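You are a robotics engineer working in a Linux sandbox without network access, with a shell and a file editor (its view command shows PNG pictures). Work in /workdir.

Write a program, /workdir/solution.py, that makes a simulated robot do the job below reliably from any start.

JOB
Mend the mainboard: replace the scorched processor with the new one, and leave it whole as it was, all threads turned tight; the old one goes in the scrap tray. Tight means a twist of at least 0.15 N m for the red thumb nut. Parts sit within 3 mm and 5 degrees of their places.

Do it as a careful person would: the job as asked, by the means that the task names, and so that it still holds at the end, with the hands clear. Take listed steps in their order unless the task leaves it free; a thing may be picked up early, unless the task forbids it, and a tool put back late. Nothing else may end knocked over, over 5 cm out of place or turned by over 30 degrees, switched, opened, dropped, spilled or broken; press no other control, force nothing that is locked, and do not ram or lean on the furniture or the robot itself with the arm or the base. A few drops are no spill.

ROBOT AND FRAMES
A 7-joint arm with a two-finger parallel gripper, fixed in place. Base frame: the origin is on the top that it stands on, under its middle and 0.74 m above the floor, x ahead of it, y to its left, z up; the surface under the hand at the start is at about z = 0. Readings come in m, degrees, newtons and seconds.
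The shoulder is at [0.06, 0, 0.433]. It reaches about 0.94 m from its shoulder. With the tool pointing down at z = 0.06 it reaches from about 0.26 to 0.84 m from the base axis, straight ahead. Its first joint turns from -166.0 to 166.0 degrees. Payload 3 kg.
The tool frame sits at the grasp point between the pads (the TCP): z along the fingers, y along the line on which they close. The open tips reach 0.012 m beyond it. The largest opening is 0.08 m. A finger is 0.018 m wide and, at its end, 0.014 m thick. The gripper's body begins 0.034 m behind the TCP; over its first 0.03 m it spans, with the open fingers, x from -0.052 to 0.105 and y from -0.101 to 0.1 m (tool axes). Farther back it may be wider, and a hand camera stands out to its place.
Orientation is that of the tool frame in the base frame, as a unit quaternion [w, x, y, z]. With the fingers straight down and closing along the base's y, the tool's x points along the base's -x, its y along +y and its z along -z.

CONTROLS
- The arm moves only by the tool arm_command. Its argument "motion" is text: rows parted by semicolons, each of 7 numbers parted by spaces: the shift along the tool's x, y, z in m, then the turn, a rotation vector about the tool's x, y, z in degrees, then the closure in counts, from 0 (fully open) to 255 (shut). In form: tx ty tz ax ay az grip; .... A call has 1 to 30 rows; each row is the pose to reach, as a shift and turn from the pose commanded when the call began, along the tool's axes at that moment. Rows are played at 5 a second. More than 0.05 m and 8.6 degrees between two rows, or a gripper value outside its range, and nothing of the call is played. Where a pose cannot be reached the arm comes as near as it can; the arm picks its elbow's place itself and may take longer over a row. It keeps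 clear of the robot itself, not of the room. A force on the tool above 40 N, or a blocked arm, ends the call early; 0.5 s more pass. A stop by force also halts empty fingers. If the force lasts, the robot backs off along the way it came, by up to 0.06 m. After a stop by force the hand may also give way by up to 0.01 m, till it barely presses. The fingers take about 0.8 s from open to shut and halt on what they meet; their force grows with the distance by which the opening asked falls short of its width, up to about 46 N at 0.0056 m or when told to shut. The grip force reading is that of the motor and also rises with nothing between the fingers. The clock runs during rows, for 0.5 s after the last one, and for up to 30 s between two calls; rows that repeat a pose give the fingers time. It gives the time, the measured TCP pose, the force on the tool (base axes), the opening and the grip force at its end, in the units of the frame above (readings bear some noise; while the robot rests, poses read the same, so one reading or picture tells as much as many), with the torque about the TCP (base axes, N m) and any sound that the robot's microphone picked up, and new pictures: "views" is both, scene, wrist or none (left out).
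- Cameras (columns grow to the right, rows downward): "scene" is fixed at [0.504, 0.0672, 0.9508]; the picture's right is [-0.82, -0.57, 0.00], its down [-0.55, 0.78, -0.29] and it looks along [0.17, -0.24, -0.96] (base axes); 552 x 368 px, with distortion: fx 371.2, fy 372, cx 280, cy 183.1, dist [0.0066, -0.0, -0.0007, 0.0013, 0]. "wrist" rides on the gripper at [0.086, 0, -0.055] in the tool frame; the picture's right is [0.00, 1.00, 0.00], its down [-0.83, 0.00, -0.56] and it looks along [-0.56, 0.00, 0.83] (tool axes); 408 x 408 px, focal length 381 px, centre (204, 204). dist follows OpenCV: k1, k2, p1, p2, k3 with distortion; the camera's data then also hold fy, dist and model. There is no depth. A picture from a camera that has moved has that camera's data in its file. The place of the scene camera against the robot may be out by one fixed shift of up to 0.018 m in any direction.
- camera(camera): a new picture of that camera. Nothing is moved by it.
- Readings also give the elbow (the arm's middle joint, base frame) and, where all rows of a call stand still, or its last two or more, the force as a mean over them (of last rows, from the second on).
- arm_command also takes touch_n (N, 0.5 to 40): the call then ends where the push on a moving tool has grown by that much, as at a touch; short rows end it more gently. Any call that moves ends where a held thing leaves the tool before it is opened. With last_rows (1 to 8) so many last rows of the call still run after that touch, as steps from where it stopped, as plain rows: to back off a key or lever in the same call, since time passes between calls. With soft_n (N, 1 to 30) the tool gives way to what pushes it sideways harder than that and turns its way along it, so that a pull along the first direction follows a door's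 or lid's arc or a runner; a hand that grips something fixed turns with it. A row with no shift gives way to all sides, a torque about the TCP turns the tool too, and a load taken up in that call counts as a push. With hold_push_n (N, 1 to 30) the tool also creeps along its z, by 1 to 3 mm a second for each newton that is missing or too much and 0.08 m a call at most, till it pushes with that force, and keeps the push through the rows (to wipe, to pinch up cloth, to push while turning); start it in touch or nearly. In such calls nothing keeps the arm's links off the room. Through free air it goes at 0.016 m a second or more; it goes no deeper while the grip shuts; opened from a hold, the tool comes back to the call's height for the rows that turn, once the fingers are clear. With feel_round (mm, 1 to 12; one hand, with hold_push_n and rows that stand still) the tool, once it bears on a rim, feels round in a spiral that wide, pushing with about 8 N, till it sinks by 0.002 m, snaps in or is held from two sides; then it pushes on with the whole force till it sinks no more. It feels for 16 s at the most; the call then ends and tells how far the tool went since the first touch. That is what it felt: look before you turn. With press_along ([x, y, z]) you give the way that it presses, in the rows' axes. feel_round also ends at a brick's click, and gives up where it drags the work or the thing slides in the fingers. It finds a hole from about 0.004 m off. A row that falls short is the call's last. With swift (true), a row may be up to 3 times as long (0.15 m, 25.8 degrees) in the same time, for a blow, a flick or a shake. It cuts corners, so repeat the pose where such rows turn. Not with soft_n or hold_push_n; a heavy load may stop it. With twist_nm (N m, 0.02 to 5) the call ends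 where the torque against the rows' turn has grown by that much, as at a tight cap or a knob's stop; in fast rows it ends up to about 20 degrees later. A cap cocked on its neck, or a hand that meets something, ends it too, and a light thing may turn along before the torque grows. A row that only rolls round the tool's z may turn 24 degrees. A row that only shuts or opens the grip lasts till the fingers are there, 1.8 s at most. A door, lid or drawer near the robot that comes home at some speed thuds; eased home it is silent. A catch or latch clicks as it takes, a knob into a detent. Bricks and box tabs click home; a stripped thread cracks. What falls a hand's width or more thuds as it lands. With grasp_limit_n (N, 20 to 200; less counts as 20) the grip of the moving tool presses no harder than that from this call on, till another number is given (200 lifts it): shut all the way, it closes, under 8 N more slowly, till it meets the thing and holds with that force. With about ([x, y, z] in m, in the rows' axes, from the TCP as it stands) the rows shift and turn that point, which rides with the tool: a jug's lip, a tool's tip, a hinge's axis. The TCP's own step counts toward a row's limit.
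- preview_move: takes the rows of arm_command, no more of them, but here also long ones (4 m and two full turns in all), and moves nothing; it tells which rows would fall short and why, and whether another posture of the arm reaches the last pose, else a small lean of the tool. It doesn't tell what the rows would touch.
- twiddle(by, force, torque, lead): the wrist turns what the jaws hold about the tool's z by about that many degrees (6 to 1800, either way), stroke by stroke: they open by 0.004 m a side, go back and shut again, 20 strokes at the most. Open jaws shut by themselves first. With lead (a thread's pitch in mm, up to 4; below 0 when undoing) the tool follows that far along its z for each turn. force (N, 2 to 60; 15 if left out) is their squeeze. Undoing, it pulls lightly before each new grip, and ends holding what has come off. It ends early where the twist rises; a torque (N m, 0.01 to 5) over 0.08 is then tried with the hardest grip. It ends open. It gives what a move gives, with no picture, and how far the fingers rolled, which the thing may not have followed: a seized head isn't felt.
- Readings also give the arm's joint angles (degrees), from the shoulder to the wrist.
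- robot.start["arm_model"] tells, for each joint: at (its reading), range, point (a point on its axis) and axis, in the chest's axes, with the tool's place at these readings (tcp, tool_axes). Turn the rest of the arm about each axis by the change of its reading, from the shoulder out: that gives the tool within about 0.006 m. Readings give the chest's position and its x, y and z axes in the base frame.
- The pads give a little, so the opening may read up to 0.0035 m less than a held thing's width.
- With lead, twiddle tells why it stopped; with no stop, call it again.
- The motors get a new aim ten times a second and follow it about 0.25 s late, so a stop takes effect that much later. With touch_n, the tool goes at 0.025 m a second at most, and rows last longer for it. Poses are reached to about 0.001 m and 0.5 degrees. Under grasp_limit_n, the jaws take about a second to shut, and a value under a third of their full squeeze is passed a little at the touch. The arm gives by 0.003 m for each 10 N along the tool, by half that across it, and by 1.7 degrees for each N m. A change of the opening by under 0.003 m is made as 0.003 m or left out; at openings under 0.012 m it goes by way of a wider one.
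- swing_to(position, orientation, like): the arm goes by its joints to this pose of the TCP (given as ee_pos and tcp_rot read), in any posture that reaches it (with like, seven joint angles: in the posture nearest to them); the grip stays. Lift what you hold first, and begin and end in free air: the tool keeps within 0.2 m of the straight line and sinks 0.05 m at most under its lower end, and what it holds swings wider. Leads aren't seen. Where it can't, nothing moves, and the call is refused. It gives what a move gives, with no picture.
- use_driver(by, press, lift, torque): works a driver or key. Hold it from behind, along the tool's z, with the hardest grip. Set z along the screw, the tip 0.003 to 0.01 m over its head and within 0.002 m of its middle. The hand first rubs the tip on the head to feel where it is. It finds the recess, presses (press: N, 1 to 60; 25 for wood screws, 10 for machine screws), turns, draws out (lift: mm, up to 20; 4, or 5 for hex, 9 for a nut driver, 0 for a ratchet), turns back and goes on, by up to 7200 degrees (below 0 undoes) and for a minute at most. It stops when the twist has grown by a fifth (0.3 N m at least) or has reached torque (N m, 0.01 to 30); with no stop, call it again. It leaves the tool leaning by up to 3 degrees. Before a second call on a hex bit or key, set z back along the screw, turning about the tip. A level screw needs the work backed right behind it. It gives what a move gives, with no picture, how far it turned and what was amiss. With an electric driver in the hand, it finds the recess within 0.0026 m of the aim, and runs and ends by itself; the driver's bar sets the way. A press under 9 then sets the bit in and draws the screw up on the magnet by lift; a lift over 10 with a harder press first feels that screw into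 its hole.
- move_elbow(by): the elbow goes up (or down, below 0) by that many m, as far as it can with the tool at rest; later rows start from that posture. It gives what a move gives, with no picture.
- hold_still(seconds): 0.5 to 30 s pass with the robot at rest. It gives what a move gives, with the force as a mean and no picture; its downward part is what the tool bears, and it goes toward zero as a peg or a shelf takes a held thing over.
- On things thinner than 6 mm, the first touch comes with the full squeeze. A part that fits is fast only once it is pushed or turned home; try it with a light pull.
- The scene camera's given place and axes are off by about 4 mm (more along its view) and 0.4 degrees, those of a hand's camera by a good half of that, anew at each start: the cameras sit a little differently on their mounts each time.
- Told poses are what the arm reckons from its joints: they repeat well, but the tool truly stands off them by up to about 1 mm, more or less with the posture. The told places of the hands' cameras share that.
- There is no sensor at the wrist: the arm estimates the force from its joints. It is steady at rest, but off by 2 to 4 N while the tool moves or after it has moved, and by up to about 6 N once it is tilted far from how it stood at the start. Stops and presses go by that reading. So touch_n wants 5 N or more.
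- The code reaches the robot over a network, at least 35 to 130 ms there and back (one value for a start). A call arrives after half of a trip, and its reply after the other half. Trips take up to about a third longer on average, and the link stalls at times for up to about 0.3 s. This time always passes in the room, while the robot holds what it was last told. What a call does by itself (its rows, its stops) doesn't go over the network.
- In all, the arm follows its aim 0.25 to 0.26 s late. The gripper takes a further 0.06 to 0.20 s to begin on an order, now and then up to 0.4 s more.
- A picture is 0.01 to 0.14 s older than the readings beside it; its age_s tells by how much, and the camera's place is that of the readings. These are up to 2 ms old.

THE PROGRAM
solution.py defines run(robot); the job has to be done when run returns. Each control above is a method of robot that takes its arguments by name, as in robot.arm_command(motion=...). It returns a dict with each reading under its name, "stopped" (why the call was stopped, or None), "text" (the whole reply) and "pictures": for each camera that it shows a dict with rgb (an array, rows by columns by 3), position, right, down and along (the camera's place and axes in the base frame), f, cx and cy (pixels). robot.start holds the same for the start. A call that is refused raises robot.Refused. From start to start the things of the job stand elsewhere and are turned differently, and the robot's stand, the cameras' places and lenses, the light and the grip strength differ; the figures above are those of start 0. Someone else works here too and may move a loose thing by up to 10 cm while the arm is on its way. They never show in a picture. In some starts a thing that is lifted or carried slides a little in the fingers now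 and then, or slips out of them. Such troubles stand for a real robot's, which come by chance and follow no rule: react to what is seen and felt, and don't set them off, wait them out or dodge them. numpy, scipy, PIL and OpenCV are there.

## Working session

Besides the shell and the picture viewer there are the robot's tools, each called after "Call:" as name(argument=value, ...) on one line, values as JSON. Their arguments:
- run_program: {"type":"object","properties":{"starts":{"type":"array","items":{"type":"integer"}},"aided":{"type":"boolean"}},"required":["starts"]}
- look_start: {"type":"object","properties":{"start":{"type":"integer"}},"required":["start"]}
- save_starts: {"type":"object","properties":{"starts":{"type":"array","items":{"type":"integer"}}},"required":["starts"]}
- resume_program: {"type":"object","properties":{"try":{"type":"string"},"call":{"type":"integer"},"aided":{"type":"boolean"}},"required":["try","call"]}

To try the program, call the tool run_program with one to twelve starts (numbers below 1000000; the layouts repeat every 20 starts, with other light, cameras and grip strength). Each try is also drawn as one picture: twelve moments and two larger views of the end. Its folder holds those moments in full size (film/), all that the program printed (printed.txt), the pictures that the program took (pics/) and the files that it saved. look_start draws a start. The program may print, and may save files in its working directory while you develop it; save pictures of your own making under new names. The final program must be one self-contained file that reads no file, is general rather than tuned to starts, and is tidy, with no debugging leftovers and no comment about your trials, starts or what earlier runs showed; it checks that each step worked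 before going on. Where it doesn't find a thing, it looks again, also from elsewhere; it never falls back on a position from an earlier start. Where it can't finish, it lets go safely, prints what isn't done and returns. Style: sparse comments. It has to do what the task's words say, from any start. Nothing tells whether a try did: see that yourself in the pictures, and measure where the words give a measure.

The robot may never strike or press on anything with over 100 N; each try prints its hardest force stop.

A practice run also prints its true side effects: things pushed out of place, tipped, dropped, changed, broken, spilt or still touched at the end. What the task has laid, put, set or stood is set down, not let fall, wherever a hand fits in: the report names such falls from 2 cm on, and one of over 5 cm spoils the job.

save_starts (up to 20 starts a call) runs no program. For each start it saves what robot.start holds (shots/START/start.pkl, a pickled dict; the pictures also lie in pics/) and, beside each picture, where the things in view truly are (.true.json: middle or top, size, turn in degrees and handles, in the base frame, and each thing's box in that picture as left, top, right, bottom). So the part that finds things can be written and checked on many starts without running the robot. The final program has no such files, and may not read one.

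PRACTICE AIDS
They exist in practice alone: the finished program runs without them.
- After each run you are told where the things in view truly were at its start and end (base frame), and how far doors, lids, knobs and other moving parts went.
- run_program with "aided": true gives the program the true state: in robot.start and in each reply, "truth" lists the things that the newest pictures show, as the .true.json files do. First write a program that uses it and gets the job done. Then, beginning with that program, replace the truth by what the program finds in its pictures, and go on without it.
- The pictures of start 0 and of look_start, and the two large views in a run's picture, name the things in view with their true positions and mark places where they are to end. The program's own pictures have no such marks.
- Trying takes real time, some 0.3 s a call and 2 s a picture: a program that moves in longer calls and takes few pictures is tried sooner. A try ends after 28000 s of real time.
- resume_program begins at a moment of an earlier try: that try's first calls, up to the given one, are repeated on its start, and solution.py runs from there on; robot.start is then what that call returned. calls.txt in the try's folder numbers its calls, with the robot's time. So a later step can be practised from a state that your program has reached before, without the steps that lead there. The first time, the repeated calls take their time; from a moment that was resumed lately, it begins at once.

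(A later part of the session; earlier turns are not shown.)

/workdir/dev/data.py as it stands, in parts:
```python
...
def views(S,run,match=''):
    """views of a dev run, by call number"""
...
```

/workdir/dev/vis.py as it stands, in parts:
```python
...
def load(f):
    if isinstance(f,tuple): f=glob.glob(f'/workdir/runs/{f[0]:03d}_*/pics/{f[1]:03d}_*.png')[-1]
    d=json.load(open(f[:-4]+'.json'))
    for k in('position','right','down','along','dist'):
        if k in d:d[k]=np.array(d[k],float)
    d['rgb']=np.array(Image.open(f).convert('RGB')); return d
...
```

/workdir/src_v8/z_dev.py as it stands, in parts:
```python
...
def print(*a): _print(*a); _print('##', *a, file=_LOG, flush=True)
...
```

```bash
cd /workdir/runs && for s in 246 250; do echo == $s; awk '/Done: lift off/,/Done: put the scorched/' 031_start$s/log.txt | cut -c1-230 | tail -42; done
```

```text
== 246
      fit search TRAY 0.59/80 [519.44 -74.84  -0.24] y166.07 tl0.0 d [ 0.91 -0.66 -0.24  0.    0.   -1.05] *0/1 first 0.59
106 t525 scrap_old>in_tray>locate>measure>travel  [512.2 -83.  127.8] y68.8 tl0.9 F[-1.4, 0.2, 1.2] Tz0.03 w64.0/0.0 q3,7 1,-75 
107 t527 scrap_old>in_tray>locate>measure>travel {'touch_n': 12} [519.4 -74.6 109.3] y75.9 tl0.1 F[0.0, -0.9, -0.9] Tz0.15 w64.0/0.1 q3,7 3,-80 
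108 PIC wrist scrap_old>in_tray>locate>measure>view
      fit measure TRAY 0.75/80 [517.74 -74.42  -0.44] y165.99 tl0.0 d [ 1.75  0.    0.   -0.   -0.   -0.08] *0/25 first 0.75
109 t529 scrap_old>get_hold_of>pick>jaws  [519.4 -74.6 109.2] y75.9 tl0.1 F[0.0, -0.9, -1.0] Tz0.14 w45.6/0.0 q3,7 3,-80 
110 t530 scrap_old>get_hold_of>pick>over_board>travel {'touch_n': 12} [519.4 -74.6 109.2] y75.9 tl0.1 F[0.0, -1.0, -1.1] Tz0.15 w45.6/0.0 q3,7 3,-80 
111 t532 scrap_old>get_hold_of>pick>over_board>travel  [ 521.8 -108.7  105.2] y44.4 tl0.2 F[-0.4, 0.7, 0.1] Tz0.15 w45.6/0.2 q3,7 -1,-60 
112 t533 scrap_old>get_hold_of>pick>over_board>travel {'touch_n': 12} [ 523.3 -125.2  102.8] y28.7 tl0.2 F[-1.6, 0.7, 0.3] Tz0.18 w45.6/0.1 q3,7 -4,-50 
113 t537 scrap_old>get_hold_of>pick>over_board>travel  [ 530.3 -250.    86.3] y-89.9 tl0.1 F[0.8, 0.6, 0.3] Tz0.23 w45.6/0.0 q3,7 -24,32 
114 PIC wrist scrap_old>get_hold_of>pick>over_board>view
      fit watch_board BOARD 0.92/291 [ 530.28 -250.18   -0.44] y0.03 tl0.0 d [ 0.04 -0.49  0.    0.   -0.    0.01] *0/1 first 0.92
      fit seated CHIP 0.91/192 [ 530.39 -250.46   21.03] y0.21 tl0.5 d [ 0.11 -0.27 -0.23 -0.51  0.07  0.19]
115 t538 scrap_old>get_hold_of>pick>close_on  [ 530.6 -250.1   81.2] y-89.8 tl0.1 F[0.4, -0.5, 1.0] Tz0.16 w45.6/0.1 q3,7 -24,32 
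116 t541 scrap_old>get_hold_of>pick>close_on>feel {'touch_n': 7} [ 529.8 -250.2   43.6] y-89.8 tl0.1 F[0.5, 0.4, 1.0] Tz0.27 w45.6/0.0 q3,7 -20,29 
117 t544 scrap_old>get_hold_of>pick>close_on>feel {'touch_n': 5} [ 530.4 -249.6   30.7] y-89.8 tl0.1 F[-0.3, -0.2, 1.9] Tz0.17 w45.6/0.0 q3,7 -18,29 
118 t545 scrap_old>get_hold_of>pick>take>grasp {'grasp_limit_n': 22} [ 530.3 -249.7   30.7] y-89.8 tl0.1 F[-0.3, -0.1, 1.8] Tz0.16 w36.7/19.4 q3,7 -18,29 
119 t547 scrap_old>get_hold_of>pick>take>rise {'touch_n': 12} [ 530.1 -250.1   45.9] y-89.8 tl0.2 F[-0.4, -0.2, -0.1] Tz0.03 w36.7/19.1 q3,7 -20,29 
120 t551 scrap_old>locate>measure>travel  [ 523.5 -158.4   55.5] y-3.2 tl0.1 F[-0.6, -0.6, -0.9] Tz0.14 w36.7/19.4 q3,7 -5,-30 
121 t555 scrap_old>locate>measure>travel {'touch_n': 12} [518.4 -74.5  59.1] y75.8 tl0.4 F[-0.4, -1.2, 0.3] Tz0.06 w36.7/19.4 q3,7 2,-77 
122 PIC wrist scrap_old>locate>measure>view
      T scorched processor [519. -73.  53.] -14.0 0 [0.05, 0.055]
      fit measure TRAY 0.86/46 [519.4  -67.67  -0.44] y166.00 tl0.0 d [ 2.94 -2.1   0.    0.   -0.    0.01] *8/9 first 0.73
123 t557 scrap_old>set_down>travel {'touch_n': 12} [519.3 -68.4  52.1] y75.9 tl0.5 F[0.6, -0.8, 0.6] Tz0.24 w36.7/19.2 q3,7 2,-76 
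124 PIC wrist scrap_old>set_down>view
      T scorched processor [520. -67.  46.] -14.0 0 [0.043, 0.048]
      fit watch_load CHIP 0.79/131 [519.9  -66.12  42.48] y165.67 tl0.3 d [-1.23  0.53  0.48 -0.01 -0.03  0.02] grip [-1.7   0.51  9.92] *0/20 first 0.79
125 t559 scrap_old>set_down  [519.8 -69.4  52.3] y75.8 tl0.4 F[0.3, -0.3, 0.7] Tz0.2 w36.7/19.3 q3,7 2,-76 
126 t561 scrap_old>set_down>feel {'touch_n': 7} [519.9 -69.4  26.1] y75.8 tl0.2 F[0.1, 0.6, 1.0] Tz0.07 w36.7/19.1 q3,7 1,-76 
127 t564 scrap_old>set_down>feel {'touch_n': 5} [519.9 -69.8  16.5] y75.8 tl0.2 F[-0.1, -0.3, 1.4] Tz0.04 w36.7/19.1 q3,7 1,-76 stopped in row 12: TOUCH now lies on the row's line, as far along as the tool got
128 t565 scrap_old>set_down>feel {'touch_n': 5} [519.9 -69.8  16.5] y75.9 tl0.2 F[-0.2, -0.1, 1.2] Tz0.05 w36.7/19.3 q3,7 1,-76 stopped in row 4: TOUCH now lies on the row's line, as far along as the tool got
129 t566 scrap_old>release>jaws  [519.9 -69.8  16.5] y75.8 tl0.2 F[0.2, -0.1, 0.8] Tz0.05 w46.4/0.1 q3,7 1,-76 
130 t567 scrap_old>release>rise  [519.6 -69.5  51.1] y75.9 tl0.2 F[-0.8, 0.7, -0.5] Tz0.06 w46.4/0.0 q3,7 2,-76 
131 t571 scrap_old>in_tray>locate>measure>travel {'touch_n': 12} [519.2 -67.9 109.1] y75.9 tl0.2 F[-0.5, 1.1, -1.4] Tz0.14 w46.4/0.0 q3,7 4,-76 
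132 PIC wrist scrap_old>in_tray>locate>measure>view
      T scorched processor [520. -69.   7.] -14.0 0 [0.004, 0.009]
      T scrap tray [516. -75.  11.] -14.0 0 [0.0, 0.022]
      fit measure TRAY 0.75/80 [516.42 -74.7   -0.44] y166.01 tl0.0 d [ 3.12 -0.23  0.    0.   -0.    0.01] *9/25 first 0.68
133 t575 scrap_old>in_tray>locate>measure>travel {'touch_n': 12} [519.6 -68.2  67.6] y76.4 tl0.2 F[1.1, 0.2, 0.5] Tz0.23 w46.4/0.1 q3,7 3,-76 
134 PIC wrist scrap_old>in_tray>locate>measure>view
      fit measure CHIP 0.92/192 [519.78 -67.27   3.56] y165.55 tl0.0 d [ 0.25 -0.72  0.    0.    0.   -0.31] *0/1 first 0.92
## Done: put the scorched processor in the scrap tray
== 250
      T finned cooler [ 619. -334.   14.] 120.0 0 [0.0, 0.027]
      T scorched processor [ 480. -254.   24.] 180.0 0 [0.022, 0.027]
      fit search TRAY 0.94/80 [417.07 -90.86  -0.17] y54.99 tl0.0 d [-0.14  0.85 -0.17 -0.   -0.    0.08] *0/1 first 0.94
103 t520 scrap_old>in_tray>locate>measure>travel  [ 410.6 -150.9  239.7] y-31.4 tl7.8 F[-0.1, -0.5, -1.6] Tz0.05 w63.8/0.1 q3,7 -12,7 
104 t527 scrap_old>in_tray>locate>measure>travel {'touch_n': 12} [416.8 -90.1 109.8] y-34.9 tl0.2 F[1.7, 1.7, -0.5] Tz0.08 w63.8/0.0 q3,7 -1,11 
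105 PIC wrist scrap_old>in_tray>locate>measure>view
      fit measure TRAY 0.72/80 [416.3  -90.47  -0.25] y55.06 tl0.0 d [-0.12  0.86 -0.    0.    0.    0.06] *0/25 first 0.72
106 t528 scrap_old>get_hold_of>pick>jaws  [417.1 -90.6 109.8] y-34.9 tl0.3 F[1.2, 2.8, -2.1] Tz0.07 w46.0/0.1 q3,7 -0,10 
107 t532 scrap_old>get_hold_of>pick>over_board>travel {'touch_n': 12} [ 436.2 -137.3  103.3] y-50.9 tl0.1 F[-1.4, 2.9, -0.6] Tz-0.07 w46.0/0.0 q3,7 -3,17 
108 t534 scrap_old>get_hold_of>pick>over_board>travel  [ 481.8 -253.5   86.8] y-90.2 tl0.2 F[-1.0, 0.7, -0.7] Tz-0.04 w46.0/0.1 q3,7 -12,38 
109 PIC wrist scrap_old>get_hold_of>pick>over_board>view
      fit watch_board BOARD 0.86/295 [ 481.59 -253.45   -0.25] y-0.09 tl0.0 d [ 0.04  0.04  0.    0.   -0.   -0.06] *0/1 first 0.86
      fit seated CHIP 0.83/192 [ 481.6  -253.72   21.31] y0.02 tl0.7 d [ 0.01 -0.27 -0.14 -0.71  0.16  0.11]
110 t535 scrap_old>get_hold_of>pick>close_on  [ 481.8 -253.3   80.8] y-90.2 tl0.2 F[-0.5, 1.8, -0.8] Tz0.0 w46.0/0.2 q3,7 -12,38 
111 t537 scrap_old>get_hold_of>pick>close_on>feel {'touch_n': 7} [ 482.4 -253.7   43.7] y-90.2 tl0.2 F[1.5, 1.0, 0.1] Tz0.14 w46.0/0.0 q3,7 -8,36 
112 t540 scrap_old>get_hold_of>pick>close_on>feel {'touch_n': 5} [ 482.4 -253.6   31.4] y-90.2 tl0.1 F[1.4, 1.8, -1.9] Tz0.08 w46.0/0.0 q3,7 -7,35 
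113 t542 scrap_old>get_hold_of>pick>take>grasp {'grasp_limit_n': 22} [ 481.8 -253.5   30.9] y-90.2 tl0.2 F[0.9, 1.7, -1.1] Tz-0.01 w36.5/19.6 q3,7 -7,35 
114 t544 scrap_old>get_hold_of>pick>take>rise {'touch_n': 12} [ 481.7 -253.4   45.8] y-90.2 tl0.2 F[0.2, 1.2, -4.0] Tz-0.05 w36.5/18.9 q3,7 -8,36 
115 t546 scrap_old>locate>measure>travel  [ 448.9 -171.7   55.1] y-62.5 tl0.3 F[1.2, 0.5, -1.7] Tz0.03 w36.5/19.9 q3,7 -1,20 
116 t550 scrap_old>locate>measure>travel {'touch_n': 12} [416.3 -90.9  59.9] y-35.2 tl0.1 F[1.2, -1.4, -3.0] Tz-0.01 w36.5/18.9 q3,7 3,8 
117 PIC wrist scrap_old>locate>measure>view
      T scorched processor [416. -91.  53.] -125.0 0 [0.051, 0.056]
      T mainboard [ 481. -245.   20.] 180.0 0 [0.0, 0.041]
      fit measure TRAY 0.88/46 [423.49 -95.68  -0.25] y55.07 tl0.0 d [-1.46 -0.02 -0.   -0.   -0.    0.01] *16/17 first 0.72
118 t553 scrap_old>set_down>travel {'touch_n': 12} [424.1 -96.   52.8] y-35.2 tl0.1 F[1.8, 0.1, 0.0] Tz0.11 w36.5/19.4 q3,7 3,8 
119 PIC wrist scrap_old>set_down>view
      T scorched processor [423. -96.  46.] -125.0 0 [0.043, 0.048]
      fit watch_load CHIP 0.93/132 [424.22 -96.15  43.54] y54.90 tl0.1 d [-0.04 -0.71 -0.06 -0.   -0.06  0.09] grip [ 0.03 -0.71  9.39] *0/1 first 0.93
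120 t554 scrap_old>set_down  [423.7 -95.   52.8] y-34.7 tl0.1 F[1.5, 0.7, 0.0] Tz0.06 w36.5/19.5 q3,7 3,8 
121 t555 scrap_old>set_down>feel {'touch_n': 7} [423.8 -95.3  26.3] y-34.7 tl0.1 F[0.9, 1.0, -0.7] Tz0.2 w36.5/19.7 q3,7 3,8 
122 t558 scrap_old>set_down>feel {'touch_n': 5} [424.2 -95.2  16.3] y-34.7 tl0.1 F[1.5, 1.9, -0.8] Tz0.06 w36.5/19.4 q3,7 4,8 stopped in row 13: TOUCH now lies on the row's line, as far along as the tool got
123 t560 scrap_old>set_down>feel {'touch_n': 5} [424.3 -95.2  16.3] y-34.7 tl0.1 F[1.4, 2.2, -0.3] Tz0.06 w36.5/19.5 q3,7 4,8 stopped in row 2: TOUCH now lies on the row's line, as far along as the tool got
124 t560 scrap_old>release>jaws  [424.3 -95.2  16.3] y-34.7 tl0.1 F[1.2, 1.4, -1.2] Tz0.04 w46.7/0.0 q3,7 4,8 
125 t562 scrap_old>release>rise  [423.9 -95.1  51.8] y-34.7 tl0.1 F[-1.4, 1.8, -3.3] Tz-0.17 w46.7/0.1 q3,7 3,8 
126 t566 scrap_old>in_tray>locate>measure>travel {'touch_n': 12} [423.7 -95.6 109.6] y-35.2 tl0.1 F[1.0, 1.4, -2.4] Tz-0.11 w46.7/0.0 q3,7 -2,9 
127 PIC wrist scrap_old>in_tray>locate>measure>view
      T scorched processor [423. -95.   7.] -125.0 0 [0.004, 0.009]
      fit measure TRAY 0.75/80 [416.54 -90.89  -0.25] y54.99 tl0.0 d [ 1.25 -0.41 -0.    0.   -0.   -0.08] *17/25 first 0.46
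128 t570 scrap_old>in_tray>locate>measure>travel {'touch_n': 12} [423.8 -95.5  68.3] y-35.2 tl0.1 F[1.2, 1.7, 0.8] Tz0.17 w46.7/0.1 q3,7 2,8 
129 PIC wrist scrap_old>in_tray>locate>measure>view
      fit measure CHIP 0.90/192 [424.73 -95.57   3.75] y55.41 tl0.0 d [ 0.65 -0.58 -0.   -0.    0.    0.27] *0/1 first 0.90
## Done: put the scorched processor in the scrap tray
```

```bash
cd /workdir && cat src/e_fitting.py; grep -n "TRAY" -A14 src/d_models.py | head -60; grep -h "fit measure TRAY" runs/02[34]_*/log.txt runs/031_*/log.txt | awk '{print $4, $(NF-2), $NF}' | paste - - - - - - | head -40
```

```text
# ---------------------------------------------------------------- fitting

GLARE = 1.3  # pixels by which a bright ground eats into the dark nuts, at full contrast


def visible_edges(view, model, pose, boxes):
    edges = model.edges(pose.inv()(view.eye.p))
    return edges[view.sees(pose(edges[:, :3]), boxes)]


def edge_normals(view, pose, edges):
    points = edges[:, :3]
    uv = view.project(pose(points))
    normal = unit(view.project(pose(points + 0.1 * edges[:, 3:6])) - uv)[:, ::-1] * [1, -1]
    inward = view.project(pose(points + 0.1 * edges[:, 6:9])) - uv
    return normal * np.sign((normal * inward).sum(1))[:, None]


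def contrast(slope, edges):
    channel = edges[:, 9].astype(int)
    return np.where(channel == ANY, np.sqrt(np.einsum('...c,...c', slope, slope)) / 1.7,
                    np.einsum('...c,...c', slope, CHANNELS[channel]))


class Fit:
    """A model's edges paired with those of one picture."""

    def __init__(self, view, model, pose, reach, boxes):
        self.view, self.pose = view, pose
        edges = visible_edges(view, model, pose, boxes)
        self.expected = len(edges)
        self.points, self.normal, self.found = np.zeros((0, 3)), np.zeros((0, 2)), np.zeros((0, 2))
        if len(edges):
            self.pair(edges, reach)

    def pair(self, edges, reach):
        view, points = self.view, edges[:, :3]
        uv, normal = view.project(self.pose(points)), edge_normals(view, self.pose, edges)
        tangent = normal[:, ::-1] * [1, -1]
        offsets = np.arange(-reach - 1, reach + 1.01, 0.5)
        across = uv + offsets[:, None, None] * normal
        colour = sum(view.sample(across + k * tangent) for k in (-1.2, 0, 1.2)) / 3
        rise = contrast(colour[2:] - colour[:-2], edges).T
        before, here, after = rise[:, :-2], rise[:, 1:-1], rise[:, 2:]
        offsets = offsets[2:-2]
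        peak = (here >= before) & (here > after) & (here > 2.5)
        merit = peak * np.sqrt(np.abs(here)) * np.exp(-0.7 * (offsets / reach) ** 2)
        chosen = merit.argmax(1)
        keep = np.flatnonzero(merit.max(1) > 0)
        at = keep, chosen[keep]
        bend = before[at] - 2 * here[at] + after[at]
        shift = offsets[at[1]] + 0.25 * (before[at] - after[at]) / bend
        self.points, self.normal = points[keep], normal[keep]
        self.found = uv[keep] + shift[:, None] * normal[keep]
        if len(keep) and edges[0, 9] == RED:
            outer, inner = view.sample(self.found + np.multiply.outer((-3, 3), self.normal)).mean(2) + 1
            self.found -= GLARE * ((outer - inner) / (outer + inner))[:, None] * self.normal

    def misses(self, pose=None):
        pose = self.pose if pose is None else pose
        return ((self.view.project(pose(self.points)) - self.found) * self.normal).sum(1)

    @property
    def score(self):
        return (np.abs(self.misses()) < 1.2).sum() / (self.expected + 5)


Match = namedtuple('Match', 'pose score fits')
POSSIBLE, LIKELY, SURE, CERTAIN = 0.4, 0.5, 0.62, 0.78
LOOSE = (3, 3, 3, 4, 4, 3)


def descend(residuals, x, rounds=3):
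    """Gauss-Newton; residuals(x) gives the values and their weights."""
    for _ in range(rounds):
        values, weights = residuals(x)
        slopes = np.stack([(residuals(x + 0.01 * e)[0] - values) / 0.01 for e in np.eye(len(x))], 1)
        x = x - np.linalg.lstsq(slopes * weights[:, None], values * weights, rcond=None)[0]
    return x


def track(views, model, guess, freedom, boxes=(), reach=12, frame=None):
    """Pull a model onto the pictures; freedom is the spread allowed along the frame's axes."""
    freedom = np.maximum(np.array(freedom, float), 1e-3)
    frame = frame or guess
    inner, step = frame.inv() @ guess, np.zeros(6)
    for reach in np.geomspace(reach, 2, 5):
        fits = [Fit(view, model, frame.nudged(step) @ inner, reach, boxes) for view in views]

        def residuals(x):
            pose = frame.nudged(x) @ inner
            miss = np.concatenate([fit.misses(pose) for fit in fits])
            weight = 1 / (1 + (miss / (0.4 * reach)) ** 2)
            return np.r_[miss, x], np.r_[weight / (0.4 * reach), 1 / freedom]

        step = descend(residuals, step)
    pose = frame.nudged(step) @ inner
    pose.R = Rotation.from_matrix(pose.R).as_matrix()
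    fits = [Fit(view, model, pose, 2, boxes) for view in views]
    return Match(pose, np.mean([fit.score for fit in fits]), fits)


def ranked(matches):
    return sorted(matches, key=lambda match: -match.score)


def best(matches):
    return max(matches, key=lambda match: match.score)


def hunt(views, model, guess, freedom, boxes):
    """Track from ever farther round a guess, as a neighbouring edge may catch a single try."""
    matches = []
    for shift in sorted(grid(0, 8, 4).reshape(-1, 3), key=np.linalg.norm):
        matches.append(track(views, model, guess.shifted(shift), freedom, boxes, 8))
        if matches[-1].score > CERTAIN:
            break
    return best(matches)


def patches(view, model, z, count):
    """Middles of the likeliest patches of a part's colour, taken to lie at height z."""
    axis = view.eye.R[:, 2]
    distance = (z - view.eye.p[2]) / axis[2]
    cell = max(model.radius / 12, distance / 250)
    points = grid(view.eye.p + distance * axis, distance, cell)
    paint = view.sample(view.project(points), view.paint(model.colour)) * view.sees(points)
    spread = 0.7 * model.radius / cell
    paint = cv2.morphologyEx(paint, cv2.MORPH_CLOSE, disc(round(1.3 * spread)))
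    merit = cv2.GaussianBlur(paint, (0, 0), spread) - cv2.GaussianBlur(paint, (0, 0), 2 * spread)
    peak = (merit == cv2.dilate(merit, np.ones((9, 9)))) & (merit > 0.01)
    return points[peak][np.argsort(-merit[peak])[:count]]


def scan(view, model, middle, attitudes, boxes):
    """The place near a patch, and the attitude, at which the model's edges stand out best."""
    pixels = max(1.0, 0.5 * model.grain * view.focal[0] / np.linalg.norm(middle - view.eye.p))
    image = cv2.GaussianBlur(view.rgb, (0, 0), 0.7 * pixels)
    shifts = grid(0, 21, model.grain).reshape(-1, 1, 3)
    slides = view.project(middle + shifts) - view.project(middle)
    record, found = -np.inf, None
    for attitude in attitudes:
        pose = Pose(middle, attitude) @ Pose(-model.middle)
        edges = visible_edges(view, model, pose, boxes)
        edges = edges[::len(edges) // 120 + 1]
        if len(edges) < 15:
            continue
        uv = view.project(pose(edges[:, :3])) + slides
        across = pixels * edge_normals(view, pose, edges)
        slope = view.sample(uv + across, image) - view.sample(uv - across, image)
        merit = np.tanh(contrast(slope, edges) / 15).sum(1) / (len(edges) + 10)
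        if merit.max() > record:
            record, found = merit.max(), pose.shifted(shifts[merit.argmax(), 0])
    return found


def search(view, model, level=0.0, lean=0.0, boxes=(), count=4):
    """Matches of a part that rests at about that level and lean, anywhere in the picture, best first."""
    askew = lean % 180 > 0
    yaws = np.arange(0, 360 if askew else model.period, np.degrees(model.grain / model.radius))
    leans = [rot('y', lean) @ rot('z', spin) for spin in range(0, model.period if askew else 1, 30)]
    freedom = (8, 8, 8, 8, 8, 5) if askew else (5, 5, 0.5, 0, 0, 5)
    matches = []
    for middle in patches(view, model, level + (leans[0] @ model.middle)[2], count):
        poses = [scan(view, model, middle, [rot('z', yaw) @ each for yaw in yaws], boxes) for each in leans]
        if any(poses):
            matches.append(best(track([view], model, pose, freedom, boxes, 4, Pose(pose(model.middle)))
                                for pose in poses if pose))
    return ranked(matches)


def cross_bearing(sighting, view, model, boxes):
    """Settle how high a sighted part lies, by a second picture from another side."""
    first = sighting.fits[0].view
    middle = sighting.pose(model.middle)
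    ray = (middle - first.eye.p) / (middle - first.eye.p)[2]
    shifts = [ray * (z - sighting.pose.p[2]) for z in np.arange(-2, 65, 3)]
    match = best(track([first, view], model, sighting.pose.shifted(shift), LOOSE, boxes, 6, Pose(middle + shift))
                 for shift in shifts)
    return hunt([first, view], model, match.pose, LOOSE, boxes)


def solve_mount(fits):
    """The wrist camera's true seat on the hand, from one board seen from several sides."""
    start = flat(np.mean([fit.pose.p for fit in fits], 0) * [1, 1, 0], fits[0].pose.yaw)
    weights = [0.8 / (1 + (fit.misses() / 0.8) ** 2) for fit in fits]
    spread = np.r_[3, 3, 3, 0.4, 0.4, 0.4, 50, 50, 0.7, 0.05, 0.05, 50,
                   [0.3, 0.3, 0.3, 0.06, 0.06, 0.06] * len(fits)]

    def residuals(x):
        misses = []
        for fit, wobble in zip(fits, x[12:].reshape(-1, 6)):
            fit.view.remount(x[:6])
            misses.append(fit.misses(start.nudged(x[6:12] + wobble)))
        return np.concatenate(misses + [x]), np.concatenate(weights + [1 / spread])

    x = descend(residuals, np.zeros(len(spread)))
    return x[:6], start.nudged(x[6:12])


50:BOARD, COOLER, TRAY = board_model(), cooler_model(), tray_model()
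51-NUT = Turned([(7.45, 0, 12), (5, 12, 25), (10.7, 25, 37.7)], middle=(0, 0, 24), radius=11, period=1)
52-CHIP = Model([block(-18.75, 18.75, -18.75, 18.75, 0.46, 1.74, GREEN, 1.5),
53-              rectangle(-15.08, 15.08, -15.08, 15.08, 4.92, ANY, 1.2)],
54-             [((-15, -15, 1), (15, 15, 4.9)), ((-18.5, -18.5, 0.6), (18.5, 18.5, 1.6))],
55-             GREEN, middle=(0, 0, 2), radius=21, period=90)
56-
57-
0.71/80 *0/25 0.71	0.84/50 *0/1 0.84	0.71/80 *0/25 0.71	0.73/80 *0/25 0.73	0.75/80 *0/25 0.75	0.82/51 *0/1 0.82
0.75/80 *0/25 0.75	0.75/80 *0/25 0.75	0.94/80 *0/1 0.94	0.91/50 *0/1 0.91	0.94/80 *0/1 0.94	0.94/80 *0/1 0.94
0.82/80 *0/1 0.82	0.91/52 *0/1 0.91	0.75/80 *0/25 0.75	0.76/80 *0/25 0.76	0.94/80 *0/1 0.94	0.91/51 *0/1 0.91
0.94/80 *0/1 0.94	0.94/80 *0/1 0.94	0.94/80 *0/1 0.94	0.91/52 *0/1 0.91	0.94/80 *0/1 0.94	0.94/80 *0/1 0.94
0.79/80 *0/1 0.79	0.89/52 *0/1 0.89	0.76/80 *0/25 0.76	0.76/80 *0/25 0.76	0.91/80 *0/1 0.91	0.91/52 *0/1 0.91
0.80/80 *0/1 0.80	0.87/80 *0/1 0.87	0.94/80 *0/1 0.94	0.91/51 *0/1 0.91	0.94/80 *0/1 0.94	0.94/80 *0/1 0.94
0.75/80 *0/25 0.75	0.91/50 *0/1 0.91	0.75/80 *0/25 0.75	0.75/80 *0/25 0.75	0.81/80 *0/1 0.81	0.86/44 *12/13 0.71
0.78/80 *9/25 0.69	0.78/80 *0/25 0.78	0.94/80 *0/1 0.94	0.91/52 *0/1 0.91	0.94/80 *0/1 0.94	0.94/80 *0/1 0.94
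0.81/80 *0/1 0.81	0.88/52 *0/1 0.88	0.75/80 *0/25 0.75	0.79/80 *3/4 0.78	0.74/80 *0/25 0.74	0.84/52 *0/1 0.84
0.75/80 *0/25 0.75	0.75/80 *0/25 0.75	0.94/80 *1/2 0.69	0.91/52 *0/1 0.91	0.94/80 *0/1 0.94	0.94/80 *0/1 0.94
0.79/80 *0/1 0.79	0.91/51 *0/1 0.91	0.81/80 *0/1 0.81	0.84/80 *0/1 0.84	0.94/80 *0/1 0.94	0.91/52 *0/1 0.91
0.94/80 *0/1 0.94	0.94/80 *0/1 0.94	0.75/80 *0/25 0.75	0.76/80 *0/25 0.76	0.78/80 *0/25 0.78	0.78/80 *0/25 0.78
0.75/80 *0/25 0.75	0.75/80 *0/25 0.75	0.75/80 *0/25 0.75	0.75/80 *0/25 0.75	0.91/50 *0/1 0.91	0.75/80 *0/25 0.75
0.75/80 *0/25 0.75	0.74/80 *0/25 0.74	0.91/50 *0/1 0.91	0.80/80 *0/1 0.80	0.71/80 *0/25 0.71	0.94/80 *0/1 0.94
0.91/50 *0/1 0.91	0.94/80 *0/1 0.94	0.94/80 *0/1 0.94	0.94/80 *0/1 0.94	0.91/50 *0/1 0.91	0.94/80 *0/1 0.94
0.94/80 *0/1 0.94	0.94/80 *0/1 0.94	0.91/50 *0/1 0.91	0.94/80 *0/1 0.94	0.94/80 *0/1 0.94	0.75/80 *0/25 0.75
0.91/50 *0/1 0.91	0.76/80 *0/25 0.76	0.75/80 *0/25 0.75	0.94/80 *0/1 0.94	0.91/51 *0/1 0.91	0.94/80 *0/1 0.94
0.94/80 *0/1 0.94	0.75/80 *0/25 0.75	0.80/51 *0/1 0.80	0.75/80 *0/25 0.75	0.75/80 *0/25 0.75	0.75/80 *2/25 0.69
0.81/52 *0/1 0.81	0.78/80 *0/25 0.78	0.75/80 *0/25 0.75	0.94/80 *0/1 0.94	0.91/50 *0/1 0.91	0.94/80 *0/1 0.94
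0.94/80 *0/1 0.94	0.76/80 *0/25 0.76	0.87/50 *0/1 0.87	0.75/80 *0/25 0.75	0.75/80 *0/25 0.75	0.94/80 *0/1 0.94
0.91/50 *0/1 0.91	0.94/80 *0/1 0.94	0.94/80 *0/1 0.94	0.94/80 *0/1 0.94	0.91/52 *0/1 0.91	0.94/80 *0/1 0.94
0.94/80 *0/1 0.94	0.75/80 *0/25 0.75	0.86/46 *8/9 0.73	0.75/80 *9/25 0.68	0.75/80 *0/25 0.75	0.76/80 *0/25 0.76
0.91/52 *0/1 0.91	0.76/80 *0/25 0.76	0.75/80 *0/25 0.75	0.94/80 *0/1 0.94	0.91/50 *0/1 0.91	0.94/80 *0/1 0.94
0.94/80 *0/1 0.94	0.75/80 *0/25 0.75	0.91/50 *0/1 0.91	0.75/80 *0/25 0.75	0.75/80 *0/25 0.75	0.72/80 *0/25 0.72
0.88/46 *16/17 0.72	0.75/80 *17/25 0.46	0.73/80 *0/25 0.73	0.94/80 *0/1 0.94	0.91/50 *0/1 0.91	0.94/80 *0/1 0.94
0.94/80 *0/1 0.94					
```

```bash
cd /workdir && grep -l draw_home src_v*/*.py; grep -h "draw_home" -B3 -A14 src_v7/i_job.py | head -90; python - <<'E'
import json,glob,numpy as np
for run in ('023','024','031'):
  for d in sorted(glob.glob(f'/workdir/runs/{run}_*')):
    L=json.load(open(d+'/views.json')); seq=[]
    for n,l in L.items():
        for t in l.get('truth') or []:
            if t['name']=='mainboard' and 'centre' in t: seq.append((l['where'].split('>')[0],np.array(t['centre'][:2])*1e3,t['yaw']))
    out=[];prev=None
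    for w,c,y in seq:
        if w!=prev: out.append(f"{w[:9]}:{c[0]-seq[0][1][0]:.0f},{c[1]-seq[0][1][1]:.0f},{(y%360)-180:.0f}")
        prev=w
    print(d[-3:],' '.join(o for o in out if o.startswith(('remove_co','fit_nut','tighten','inspect'))))
E
```

```text
200 remove_co:0,1,0 fit_nut:0,1,0 tighten:-1,1,0 inspect:-1,1,-1
201 remove_co:0,0,0 fit_nut:0,0,0 tighten:0,0,0 inspect:0,1,-2
202 remove_co:0,0,0 fit_nut:0,0,0 tighten:-1,-1,0 inspect:-2,-1,-1
203 remove_co:0,0,0 fit_nut:0,0,0 tighten:-1,0,0 inspect:-1,0,0
204 remove_co:0,0,0 fit_nut:0,0,0 tighten:-1,0,0 inspect:-1,0,0
205 remove_co:0,1,0 fit_nut:0,1,0 tighten:-1,1,0 inspect:-1,1,0
206 remove_co:0,0,0 fit_nut:0,0,0 tighten:-2,0,1 inspect:-4,0,0
207 remove_co:0,0,0 fit_nut:0,0,0 tighten:-1,-1,0 inspect:-1,-2,-1
208 remove_co:0,1,0 fit_nut:0,1,0 tighten:-1,1,0 inspect:-1,0,-1
209 remove_co:0,0,0 fit_nut:0,0,0 tighten:-1,1,0 inspect:-2,0,0
214 remove_co:-1,0,0 fit_nut:0,0,0 tighten:-2,0,0 inspect:-2,0,-1
219 remove_co:0,1,0 fit_nut:0,1,0 tighten:-1,1,0 inspect:-2,0,0
206 remove_co:0,0,0 fit_nut:0,0,0 tighten:-1,0,0 inspect:-1,1,0
210 remove_co:0,0,0 fit_nut:0,0,0 tighten:-1,0,0 inspect:1,0,-1
211 remove_co:0,1,0 fit_nut:0,1,0 tighten:-1,2,0 inspect:-1,1,-1
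212 remove_co:0,1,0 fit_nut:0,1,0 tighten:-1,0,0 inspect:0,-1,-1
213 remove_co:0,1,0 fit_nut:0,1,0 tighten:-2,0,0 inspect:0,-1,-1
215 remove_co:0,0,0 fit_nut:-4,0,1 tighten:-5,0,1 inspect:-2,1,-1
216 remove_co:0,0,0 fit_nut:0,0,0 tighten:-1,0,0 inspect:-2,0,-1
217 remove_co:0,1,0 fit_nut:0,1,0 tighten:-1,1,0 inspect:-1,1,-2
218 remove_co:0,1,0 fit_nut:0,1,0 tighten:-1,1,1 inspect:0,-1,-1
222 remove_co:0,2,0 fit_nut:0,2,0 tighten:-2,2,0 inspect:-1,1,-1
227 remove_co:-1,1,0 fit_nut:-1,1,0 tighten:-2,1,0 inspect:-3,1,-2
239 remove_co:0,1,0 fit_nut:0,1,0 tighten:-1,1,0 inspect:-1,0,0
240 remove_co:0,0,0 fit_nut:0,0,0 tighten:-1,0,0 inspect:0,0,0
241 remove_co:0,0,0 fit_nut:0,0,0 tighten:-2,0,0 inspect:-1,-3,-1
242 remove_co:1,-1,0 fit_nut:1,-1,0 tighten:0,0,0 inspect:0,-2,0
243 remove_co:-1,1,0 fit_nut:-1,1,0 tighten:-1,1,-1 inspect:-2,2,-1
244 remove_co:0,1,0 fit_nut:0,1,0 tighten:0,1,0 inspect:-1,1,-1
245 remove_co:-1,1,0 fit_nut:-1,1,0 tighten:-1,0,0 inspect:-1,0,-1
246 remove_co:0,2,0 fit_nut:0,2,0 tighten:0,2,0 inspect:0,5,0
247 remove_co:-1,2,0 fit_nut:-1,2,0 tighten:-2,1,0 inspect:-2,1,-2
248 remove_co:0,1,0 fit_nut:0,1,0 tighten:0,1,0 inspect:0,1,-1
249 remove_co:-1,3,0 fit_nut:-1,3,0 tighten:-2,2,0 inspect:-3,4,-1
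250 remove_co:0,0,0 fit_nut:1,0,0 tighten:0,0,0 inspect:1,-1,-2
251 remove_co:0,0,0 fit_nut:0,0,0 tighten:0,-1,0 inspect:-1,-3,-1
```

```bash
cd /workdir && grep -l draw_home runs/02[345]*/*.py dev/*.py 2>/dev/null | head -3; ls runs/024_start217 | head -20; f=$(grep -l draw_home -r runs dev --include=*.py | head -1); grep -h "draw_home" -B3 -A12 $f | head -70; awk '/Done: screw on the second/,0' runs/031_start246/log.txt | cut -c1-170 | head -60
```

```text
runs/024_start206/solution.py
runs/024_start210/solution.py
runs/024_start211/solution.py
calls.txt
film
film.png
log.txt
pics
printed.txt
solution.py
states.json
views.json
                return
        raise Stuck(f'the {nut.name} does not run down its stud')

    def draw_home(self, nut):
        """Turning the nuts makes the light board creep; draw it back by the nut between the fingers."""
        creep = self.board.pose(nut.seat.p) - self.home(nut.seat.p)
        if apart(creep, 0) > 1:
            self.arm.grasp(NUT_HOLD.squeeze)
            self.arm.go(self.arm.aim.shifted(-creep), 1, touch_n=15)
            self.arm.jaws(NUT_HOLD.opening - 7)
            self.set_board(self.board.pose.shifted(-creep))

    def nip_up(self, nut):
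        """Turn a nut on; tell whether the wrist felt the full twist in two strokes."""
        if self.engage(nut) > self.tight_heights[nut] + 2 * LEAD:
            self.fit_nut(nut)
            return False
        self.draw_home(nut)
        firm = 0
        for _ in range(6):
            firm += self.arm.wring(NUT_HOLD.opening - 7) >= TIGHT
            if firm == 2:
                return True
        return False

    def tighten(self):
        """Take the nuts in turn till each has been found tight twice."""
        found = dict.fromkeys(self.nuts, 0)
        for nut in self.nuts * 6:
            if not nut.mounted:
## Done: screw on the second nut
==== STEP 9 at call 246
247 t1050 tighten>nip_up_both>nip_up>gauge>over_board>travel  [ 480.2 -249.8  121.6] y2.6 tl0.3 F[0.8, -0.4, 0.8] Tz0.25 w37.4/0.0 q3,7 -3,-36 
248 PIC wrist tighten>nip_up_both>nip_up>gauge>over_board>view
      fit watch_board BOARD 0.97/256 [ 530.17 -250.07   -0.44] y-0.05 tl0.0 d [-0.06 -0.25  0.    0.   -0.    0.01] *0/1 first 0.97
      fit gauge NUT 0.90/95 [ 480.18 -250.12   31.45] y-0.05 tl0.0 d [ 0.01 -0.1   0.19  0.    0.    0.  ] *0/3 first 0.90
   >> gauge f 63 count 50
249 t1050 tighten>nip_up_both>nip_up>engage>close_on  [ 480.2 -249.9  118.1] y2.6 tl0.3 F[0.6, -0.5, 0.9] Tz0.19 w37.4/0.1 q3,7 -3,-36 
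250 t1053 tighten>nip_up_both>nip_up>engage>close_on>feel {'touch_n': 7} [ 480.4 -249.7   80.6] y2.3 tl0.1 F[1.2, 0.1, 1.3] Tz0.49 w37.4/0.1 q3,7 -2,-36 
251 t1056 tighten>nip_up_both>nip_up>engage>close_on>feel {'touch_n': 5} [ 480.3 -249.8   68. ] y2.3 tl0.2 F[1.1, -0.5, 1.3] Tz0.34 w37.4/0.2 q3,7 -1,-36 
252 t1057 tighten>nip_up_both>nip_up>wring>grasp {'grasp_limit_n': 200} [ 480.2 -250.3   68.1] y2.3 tl0.2 F[1.0, -2.3, 1.2] Tz0.32 w20.7/39.6 q3,7 -1,-36 
253 t1059 tighten>nip_up_both>nip_up>wring  [ 480.1 -250.7   68. ] y-57.6 tl0.3 F[2.7, -4.0, 1.5] Tz0.39 w20.7/39.8 q3,7 -9,7 
254 t1061 tighten>nip_up_both>nip_up>wring>jaws  [ 480.1 -250.8   67.9] y-57.6 tl0.3 F[1.5, -0.2, 1.5] Tz0.35 w28.9/0.0 q3,7 -9,7 
255 t1062 tighten>nip_up_both>nip_up>wring  [ 480.4 -250.3   67.9] y2.7 tl0.1 F[-0.1, -0.8, -0.3] Tz0.16 w28.9/0.1 q3,7 -1,-36 
   >> twist 0.04 [(30.0, 0.031)]
257 t1063 tighten>nip_up_both>nip_up>wring>grasp {'grasp_limit_n': 200} [ 480.3 -250.5   67.9] y2.5 tl0.1 F[-0.4, -1.1, -0.6] Tz0.13 w21.1/39.7 q3,7 -1,-36 
258 t1065 tighten>nip_up_both>nip_up>wring  [ 479.8 -250.3   67.8] y-56.9 tl0.2 F[-1.0, -1.1, 1.1] Tz0.51 w21.1/40.2 q3,7 -8,6 
259 t1066 tighten>nip_up_both>nip_up>wring>jaws  [ 479.7 -250.3   67.7] y-57.5 tl0.1 F[-0.8, -1.4, 1.2] Tz0.28 w28.9/0.0 q3,7 -9,7 
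260 t1068 tighten>nip_up_both>nip_up>wring  [ 480.4 -249.9   67.3] y2.9 tl0.2 F[0.9, 0.3, -1.2] Tz0.19 w28.9/0.1 q3,7 -1,-36 
   >> twist 0.23 [(-27.0, 0.031)]
262 t1069 tighten>nip_up_both>nip_up>wring>grasp {'grasp_limit_n': 200} [ 480.2 -250.1   67.2] y2.6 tl0.1 F[0.2, -0.9, -1.2] Tz0.12 w21.1/40.2 q3,7 -1,-36 
263 t1071 tighten>nip_up_both>nip_up>wring  [ 479.5 -249.7   67.3] y-57.5 tl0.1 F[3.4, 2.3, 0.6] Tz0.37 w20.7/39.9 q3,7 -8,7 
264 t1072 tighten>nip_up_both>nip_up>wring>jaws  [ 479.5 -249.8   67.2] y-57.6 tl0.1 F[0.6, 0.0, 0.4] Tz0.21 w28.9/0.1 q3,7 -8,7 
265 t1073 tighten>nip_up_both>nip_up>wring  [ 480.8 -250.1   67.4] y2.7 tl0.0 F[0.7, -0.9, 1.2] Tz0.16 w28.9/0.0 q3,7 -1,-36 
   >> twist 0.16 [(-36.0, 0.031)]
267 t1074 tighten>nip_up_both>nip_up>gauge>jaws  [ 480.1 -249.6   67.6] y2.6 tl0.1 F[0.7, -1.0, 1.5] Tz0.05 w35.9/0.1 q3,7 -1,-35 
268 t1076 tighten>nip_up_both>nip_up>gauge>over_board>travel  [ 580.  -250.4  121.7] y6.3 tl0.1 F[1.4, 0.5, 0.1] Tz0.08 w35.9/0.0 q3,7 -1,-33 
269 PIC wrist tighten>nip_up_both>nip_up>gauge>over_board>view
      T finned cooler [ 531. -251.   40.] 180.0 0 [0.026, 0.054]
      T red thumb nut [ 480. -250.   50.] -36.0 0 [0.031, 0.069]
      T mainboard [ 530. -242.   20.] 180.0 0 [0.0, 0.041]
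      fit watch_board BOARD 0.97/212 [ 530.01 -249.13   -0.44] y-0.45 tl0.0 d [-0.16  0.94  0.    0.   -0.   -0.4 ] *0/1 first 0.97
      fit gauge NUT 0.88/94 [ 580.03 -249.55   31.31] y-0.45 tl0.0 d [ 0.02 -0.03  0.05  0.   -0.    0.  ] *0/3 first 0.88
   >> gauge s 50 count 49
270 t1077 tighten>nip_up_both>nip_up>engage>close_on  [ 579.8 -249.3  117.8] y6.8 tl0.0 F[1.1, 0.4, 0.5] Tz0.21 w35.9/0.0 q3,7 -1,-33 
271 t1080 tighten>nip_up_both>nip_up>engage>close_on>feel {'touch_n': 7} [ 580.2 -249.8   81.1] y6.8 tl0.0 F[0.4, 0.1, 1.1] Tz0.23 w35.9/0.0 q3,7 -1,-33 
272 t1083 tighten>nip_up_both>nip_up>engage>close_on>feel {'touch_n': 5} [ 579.9 -249.7   68.3] y6.8 tl0.1 F[1.3, 0.7, 1.0] Tz0.23 w35.9/0.0 q3,7 -0,-33 
273 t1084 tighten>nip_up_both>nip_up>wring>grasp {'grasp_limit_n': 200} [ 580.1 -250.1   68.4] y6.8 tl0.0 F[1.8, 0.4, 1.6] Tz0.24 w20.7/39.6 q3,7 -1,-33 
274 t1086 tighten>nip_up_both>nip_up>wring  [ 579.8 -250.1   68.4] y-53.0 tl0.2 F[0.1, 1.0, 0.8] Tz0.4 w21.1/39.5 q3,7 -10,13 
275 t1088 tighten>nip_up_both>nip_up>wring>jaws  [ 579.8 -250.1   68.3] y-53.5 tl0.1 F[0.1, 1.4, 0.7] Tz0.24 w28.9/0.0 q3,7 -11,14 
276 t1089 tighten>nip_up_both>nip_up>wring  [ 580.1 -249.1   68. ] y6.9 tl0.3 F[0.0, -0.7, -0.7] Tz0.06 w28.9/0.2 q3,7 -1,-33 
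   >> twist 0.16 [(15.0, 0.032)]
278 t1090 tighten>nip_up_both>nip_up>wring>grasp {'grasp_limit_n': 200} [ 580.1 -249.6   68. ] y6.7 tl0.1 F[-0.2, -1.0, -0.8] Tz0.1 w21.1/40.4 q3,7 -1,-33 
279 t1092 tighten>nip_up_both>nip_up>wring  [ 580.1 -249.7   67.9] y-53.4 tl0.1 F[0.5, 0.6, 1.6] Tz0.31 w20.7/40.7 q3,7 -12,13 
280 t1093 tighten>nip_up_both>nip_up>wring>jaws  [ 580.1 -249.7   67.8] y-53.5 tl0.1 F[0.6, -0.1, 0.4] Tz0.19 w28.9/0.2 q3,7 -12,13 
281 t1094 tighten>nip_up_both>nip_up>wring  [ 579.7 -249.6   68.3] y6.9 tl0.3 F[-1.0, -0.7, 0.8] Tz0.15 w28.9/0.0 q3,7 -1,-34 
   >> twist 0.12 [(3.0, 0.032)]
283 t1095 tighten>nip_up_both>nip_up>wring>grasp {'grasp_limit_n': 200} [ 579.6 -249.6   68.3] y6.7 tl0.1 F[-1.1, -0.8, 0.5] Tz0.0 w20.7/40.2 q3,7 -1,-34 
284 t1097 tighten>nip_up_both>nip_up>wring  [ 580.2 -249.8   68.4] y-52.9 tl0.3 F[0.1, 0.5, 0.7] Tz0.43 w20.7/39.2 q3,7 -11,12 
285 t1098 tighten>nip_up_both>nip_up>wring>jaws  [ 580.2 -249.8   68.3] y-53.5 tl0.1 F[0.0, 0.5, 0.8] Tz0.14 w28.9/0.1 q3,7 -11,13 
286 t1099 tighten>nip_up_both>nip_up>wring  [ 580.  -249.4   67.7] y6.9 tl0.3 F[-0.7, -0.2, 0.0] Tz0.16 w28.9/0.0 q3,7 -1,-34 
   >> twist 0.29 [(0.0, 0.032)]
288 t1100 tighten>nip_up_both>nip_up>gauge>jaws  [ 580.  -249.4   67.6] y6.5 tl0.3 F[-1.1, -0.7, -0.2] Tz0.13 w35.9/0.1 q3,7 -1,-34 
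289 t1102 tighten>nip_up_both>nip_up>gauge>over_board>travel  [ 480.1 -248.4  121.1] y2.6 tl0.1 F[1.1, 0.2, 0.3] Tz0.11 w35.9/0.1 q3,7 -2,-36 
290 PIC wrist tighten>nip_up_both>nip_up>gauge>over_board>view
      T finned cooler [ 531. -250.   40.] -180.0 0 [0.026, 0.054]
      T red thumb nut [ 580. -250.   51.] 0.0 0 [0.032, 0.07]
      fit watch_board BOARD 0.97/254 [ 530.07 -248.8    -0.44] y-0.14 tl0.0 d [ 0.05  0.33 -0.    0.   -0.    0.31] *0/1 first 0.97
      fit gauge NUT 0.87/95 [ 480.09 -248.72   31.24] y-0.14 tl0.0 d [ 0.03 -0.05 -0.02  0.    0.    0.  ] *0/3 first 0.87
   >> gauge f -31 count 63
```

```bash
cd /workdir && grep -c draw_home runs/023_start206/log.txt; for s in 024_start227 024_start215 024_start216; do echo == $s; grep -m1 "fit gauge" $s/log.txt runs/$s/log.txt 2>/dev/null| cut -c1-120; awk '/Done: screw on the second/,0' runs/$s/log.txt | grep "draw_home \|fit gauge\|draw_home>grasp" | cut -c1-170; done
```

```text
0
== 024_start227
273 t1100 tighten>nip_up>draw_home>grasp {'grasp_limit_n': 30} [ 527.8 -251.1   67.9] y4.6 tl0.4 F[1.0, -0.5, 1.3] Tz-0.01 w20.7/27.7 q3,7 -0,-34 
274 t1101 tighten>nip_up>draw_home {'touch_n': 15} [ 527.8 -251.1   67.9] y4.6 tl0.3 F[-6.7, 3.9, 4.8] Tz-0.01 w20.7/27.9 q3,7 -0,-34 
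312 t1149 tighten>nip_up>draw_home>grasp {'grasp_limit_n': 30} [ 627.8 -252.3   68.6] y8.5 tl0.3 F[0.5, -0.2, 1.2] Tz-0.03 w21.1/28.3 q3,7 0,-32 
313 t1150 tighten>nip_up>draw_home {'touch_n': 15} [ 627.8 -252.3   68.6] y8.5 tl0.4 F[-6.6, 1.6, 3.9] Tz-0.03 w21.1/28.4 q3,7 0,-32 
336 t1181 tighten>nip_up>draw_home>grasp {'grasp_limit_n': 30} [ 528.  -251.9   68.1] y4.2 tl0.1 F[-0.1, 0.6, 2.1] Tz-0.08 w20.7/27.1 q3,7 -0,-33 
337 t1182 tighten>nip_up>draw_home {'touch_n': 15} [ 528.1 -251.9   68.1] y4.2 tl0.3 F[-4.3, 0.6, 3.5] Tz-0.25 w20.7/27.3 q3,7 -0,-32 
365 t1219 tighten>nip_up>draw_home>grasp {'grasp_limit_n': 30} [ 626.3 -253.4   68.3] y6.4 tl0.1 F[0.7, -0.9, 0.6] Tz-0.11 w21.1/29.3 q3,7 1,-30 
366 t1221 tighten>nip_up>draw_home {'touch_n': 15} [ 626.3 -253.4   68.3] y6.4 tl0.2 F[-7.5, -0.5, 3.7] Tz-0.1 w21.1/29.5 q3,7 0,-30 
384 t1246 tighten>nip_up>draw_home>grasp {'grasp_limit_n': 30} [ 527.5 -249.3   68.1] y4.9 tl0.1 F[1.5, -0.7, 2.5] Tz0.13 w20.7/27.3 q3,7 0,-32 
385 t1248 tighten>nip_up>draw_home {'touch_n': 15} [ 527.6 -249.6   68.2] y5.0 tl0.1 F[-4.6, 4.7, 5.7] Tz0.09 w20.7/27.6 q3,7 0,-32 
== 024_start215
391 t1329 tighten>nip_up>draw_home>grasp {'grasp_limit_n': 30} [ 575.5 -253.7   68.6] y6.5 tl0.3 F[0.1, 0.0, 0.4] Tz-0.2 w21.1/26.4 q3,7 -0,-33 
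392 t1331 tighten>nip_up>draw_home {'touch_n': 15} [ 577.  -254.3   68.4] y6.5 tl0.3 F[2.4, -0.9, -0.2] Tz-0.14 w21.1/26.6 q3,7 -0,-33 stopped in row 5: TOUCH now lies on
410 t1353 tighten>nip_up>draw_home>grasp {'grasp_limit_n': 30} [ 676.9 -252.2   67.7] y9.6 tl0.0 F[-0.6, 0.8, 0.3] Tz-0.13 w21.1/27.1 q3,7 1,-31 
411 t1355 tighten>nip_up>draw_home {'touch_n': 15} [ 677.6 -252.4   68. ] y9.6 tl0.3 F[-9.2, 3.6, 5.4] Tz-0.16 w21.1/27.3 q3,7 1,-31 
434 t1385 tighten>nip_up>draw_home>grasp {'grasp_limit_n': 30} [ 578.7 -253.5   68.7] y5.8 tl0.1 F[0.3, -0.1, -0.6] Tz-0.2 w21.1/24.2 q3,7 0,-32 
435 t1386 tighten>nip_up>draw_home {'touch_n': 15} [ 578.8 -253.5   68.7] y5.7 tl0.2 F[-4.2, 0.2, 1.2] Tz-0.06 w21.1/25.2 q3,7 0,-32 
453 t1412 tighten>nip_up>draw_home>grasp {'grasp_limit_n': 30} [ 677.5 -253.    68.8] y8.6 tl0.2 F[-1.4, -1.1, 1.5] Tz-0.17 w20.9/23.6 q3,7 1,-30 
454 t1413 tighten>nip_up>draw_home {'touch_n': 15} [ 677.6 -253.1   68.7] y8.5 tl0.0 F[-8.1, -1.3, 2.9] Tz-0.14 w20.9/24.0 q3,7 1,-30 
== 024_start216
260 t1090 tighten>nip_up>draw_home>grasp {'grasp_limit_n': 30} [ 529.5 -352.9   68.4] y-3.6 tl0.3 F[-0.4, 1.5, 0.8] Tz-0.07 w20.8/26.8 q3,7 -2,-36 
261 t1092 tighten>nip_up>draw_home {'touch_n': 15} [ 529.5 -352.8   68.4] y-3.6 tl0.3 F[-3.4, 0.9, 1.6] Tz-0.04 w20.8/26.5 q3,7 -2,-35 
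279 t1116 tighten>nip_up>draw_home>grasp {'grasp_limit_n': 30} [ 628.8 -352.8   68. ] y0.8 tl0.3 F[-0.1, -1.2, 0.4] Tz-0.11 w21.0/27.4 q3,7 -1,-33 
280 t1116 tighten>nip_up>draw_home {'touch_n': 15} [ 628.8 -352.9   68. ] y0.8 tl0.3 F[-6.0, 1.5, 2.7] Tz-0.1 w21.0/27.4 q3,7 -1,-33 
318 t1164 tighten>nip_up>draw_home>grasp {'grasp_limit_n': 30} [ 529.7 -353.3   67.8] y-3.8 tl0.3 F[-1.1, 1.3, 1.5] Tz0.12 w21.0/27.4 q3,7 -2,-35 
319 t1164 tighten>nip_up>draw_home {'touch_n': 15} [ 529.7 -353.3   67.8] y-3.8 tl0.3 F[-4.6, -1.6, 2.1] Tz0.15 w21.0/27.4 q3,7 -2,-35 
352 t1206 tighten>nip_up>draw_home>grasp {'grasp_limit_n': 30} [ 628.8 -353.3   68.1] y-0.5 tl0.1 F[0.6, 1.9, 2.2] Tz-0.03 w21.0/27.0 q3,7 -1,-32 
353 t1207 tighten>nip_up>draw_home {'touch_n': 15} [ 628.8 -353.3   68.1] y-0.5 tl0.2 F[-6.1, 1.6, 3.8] Tz0.08 w21.0/27.4 q3,7 -1,-32 
```

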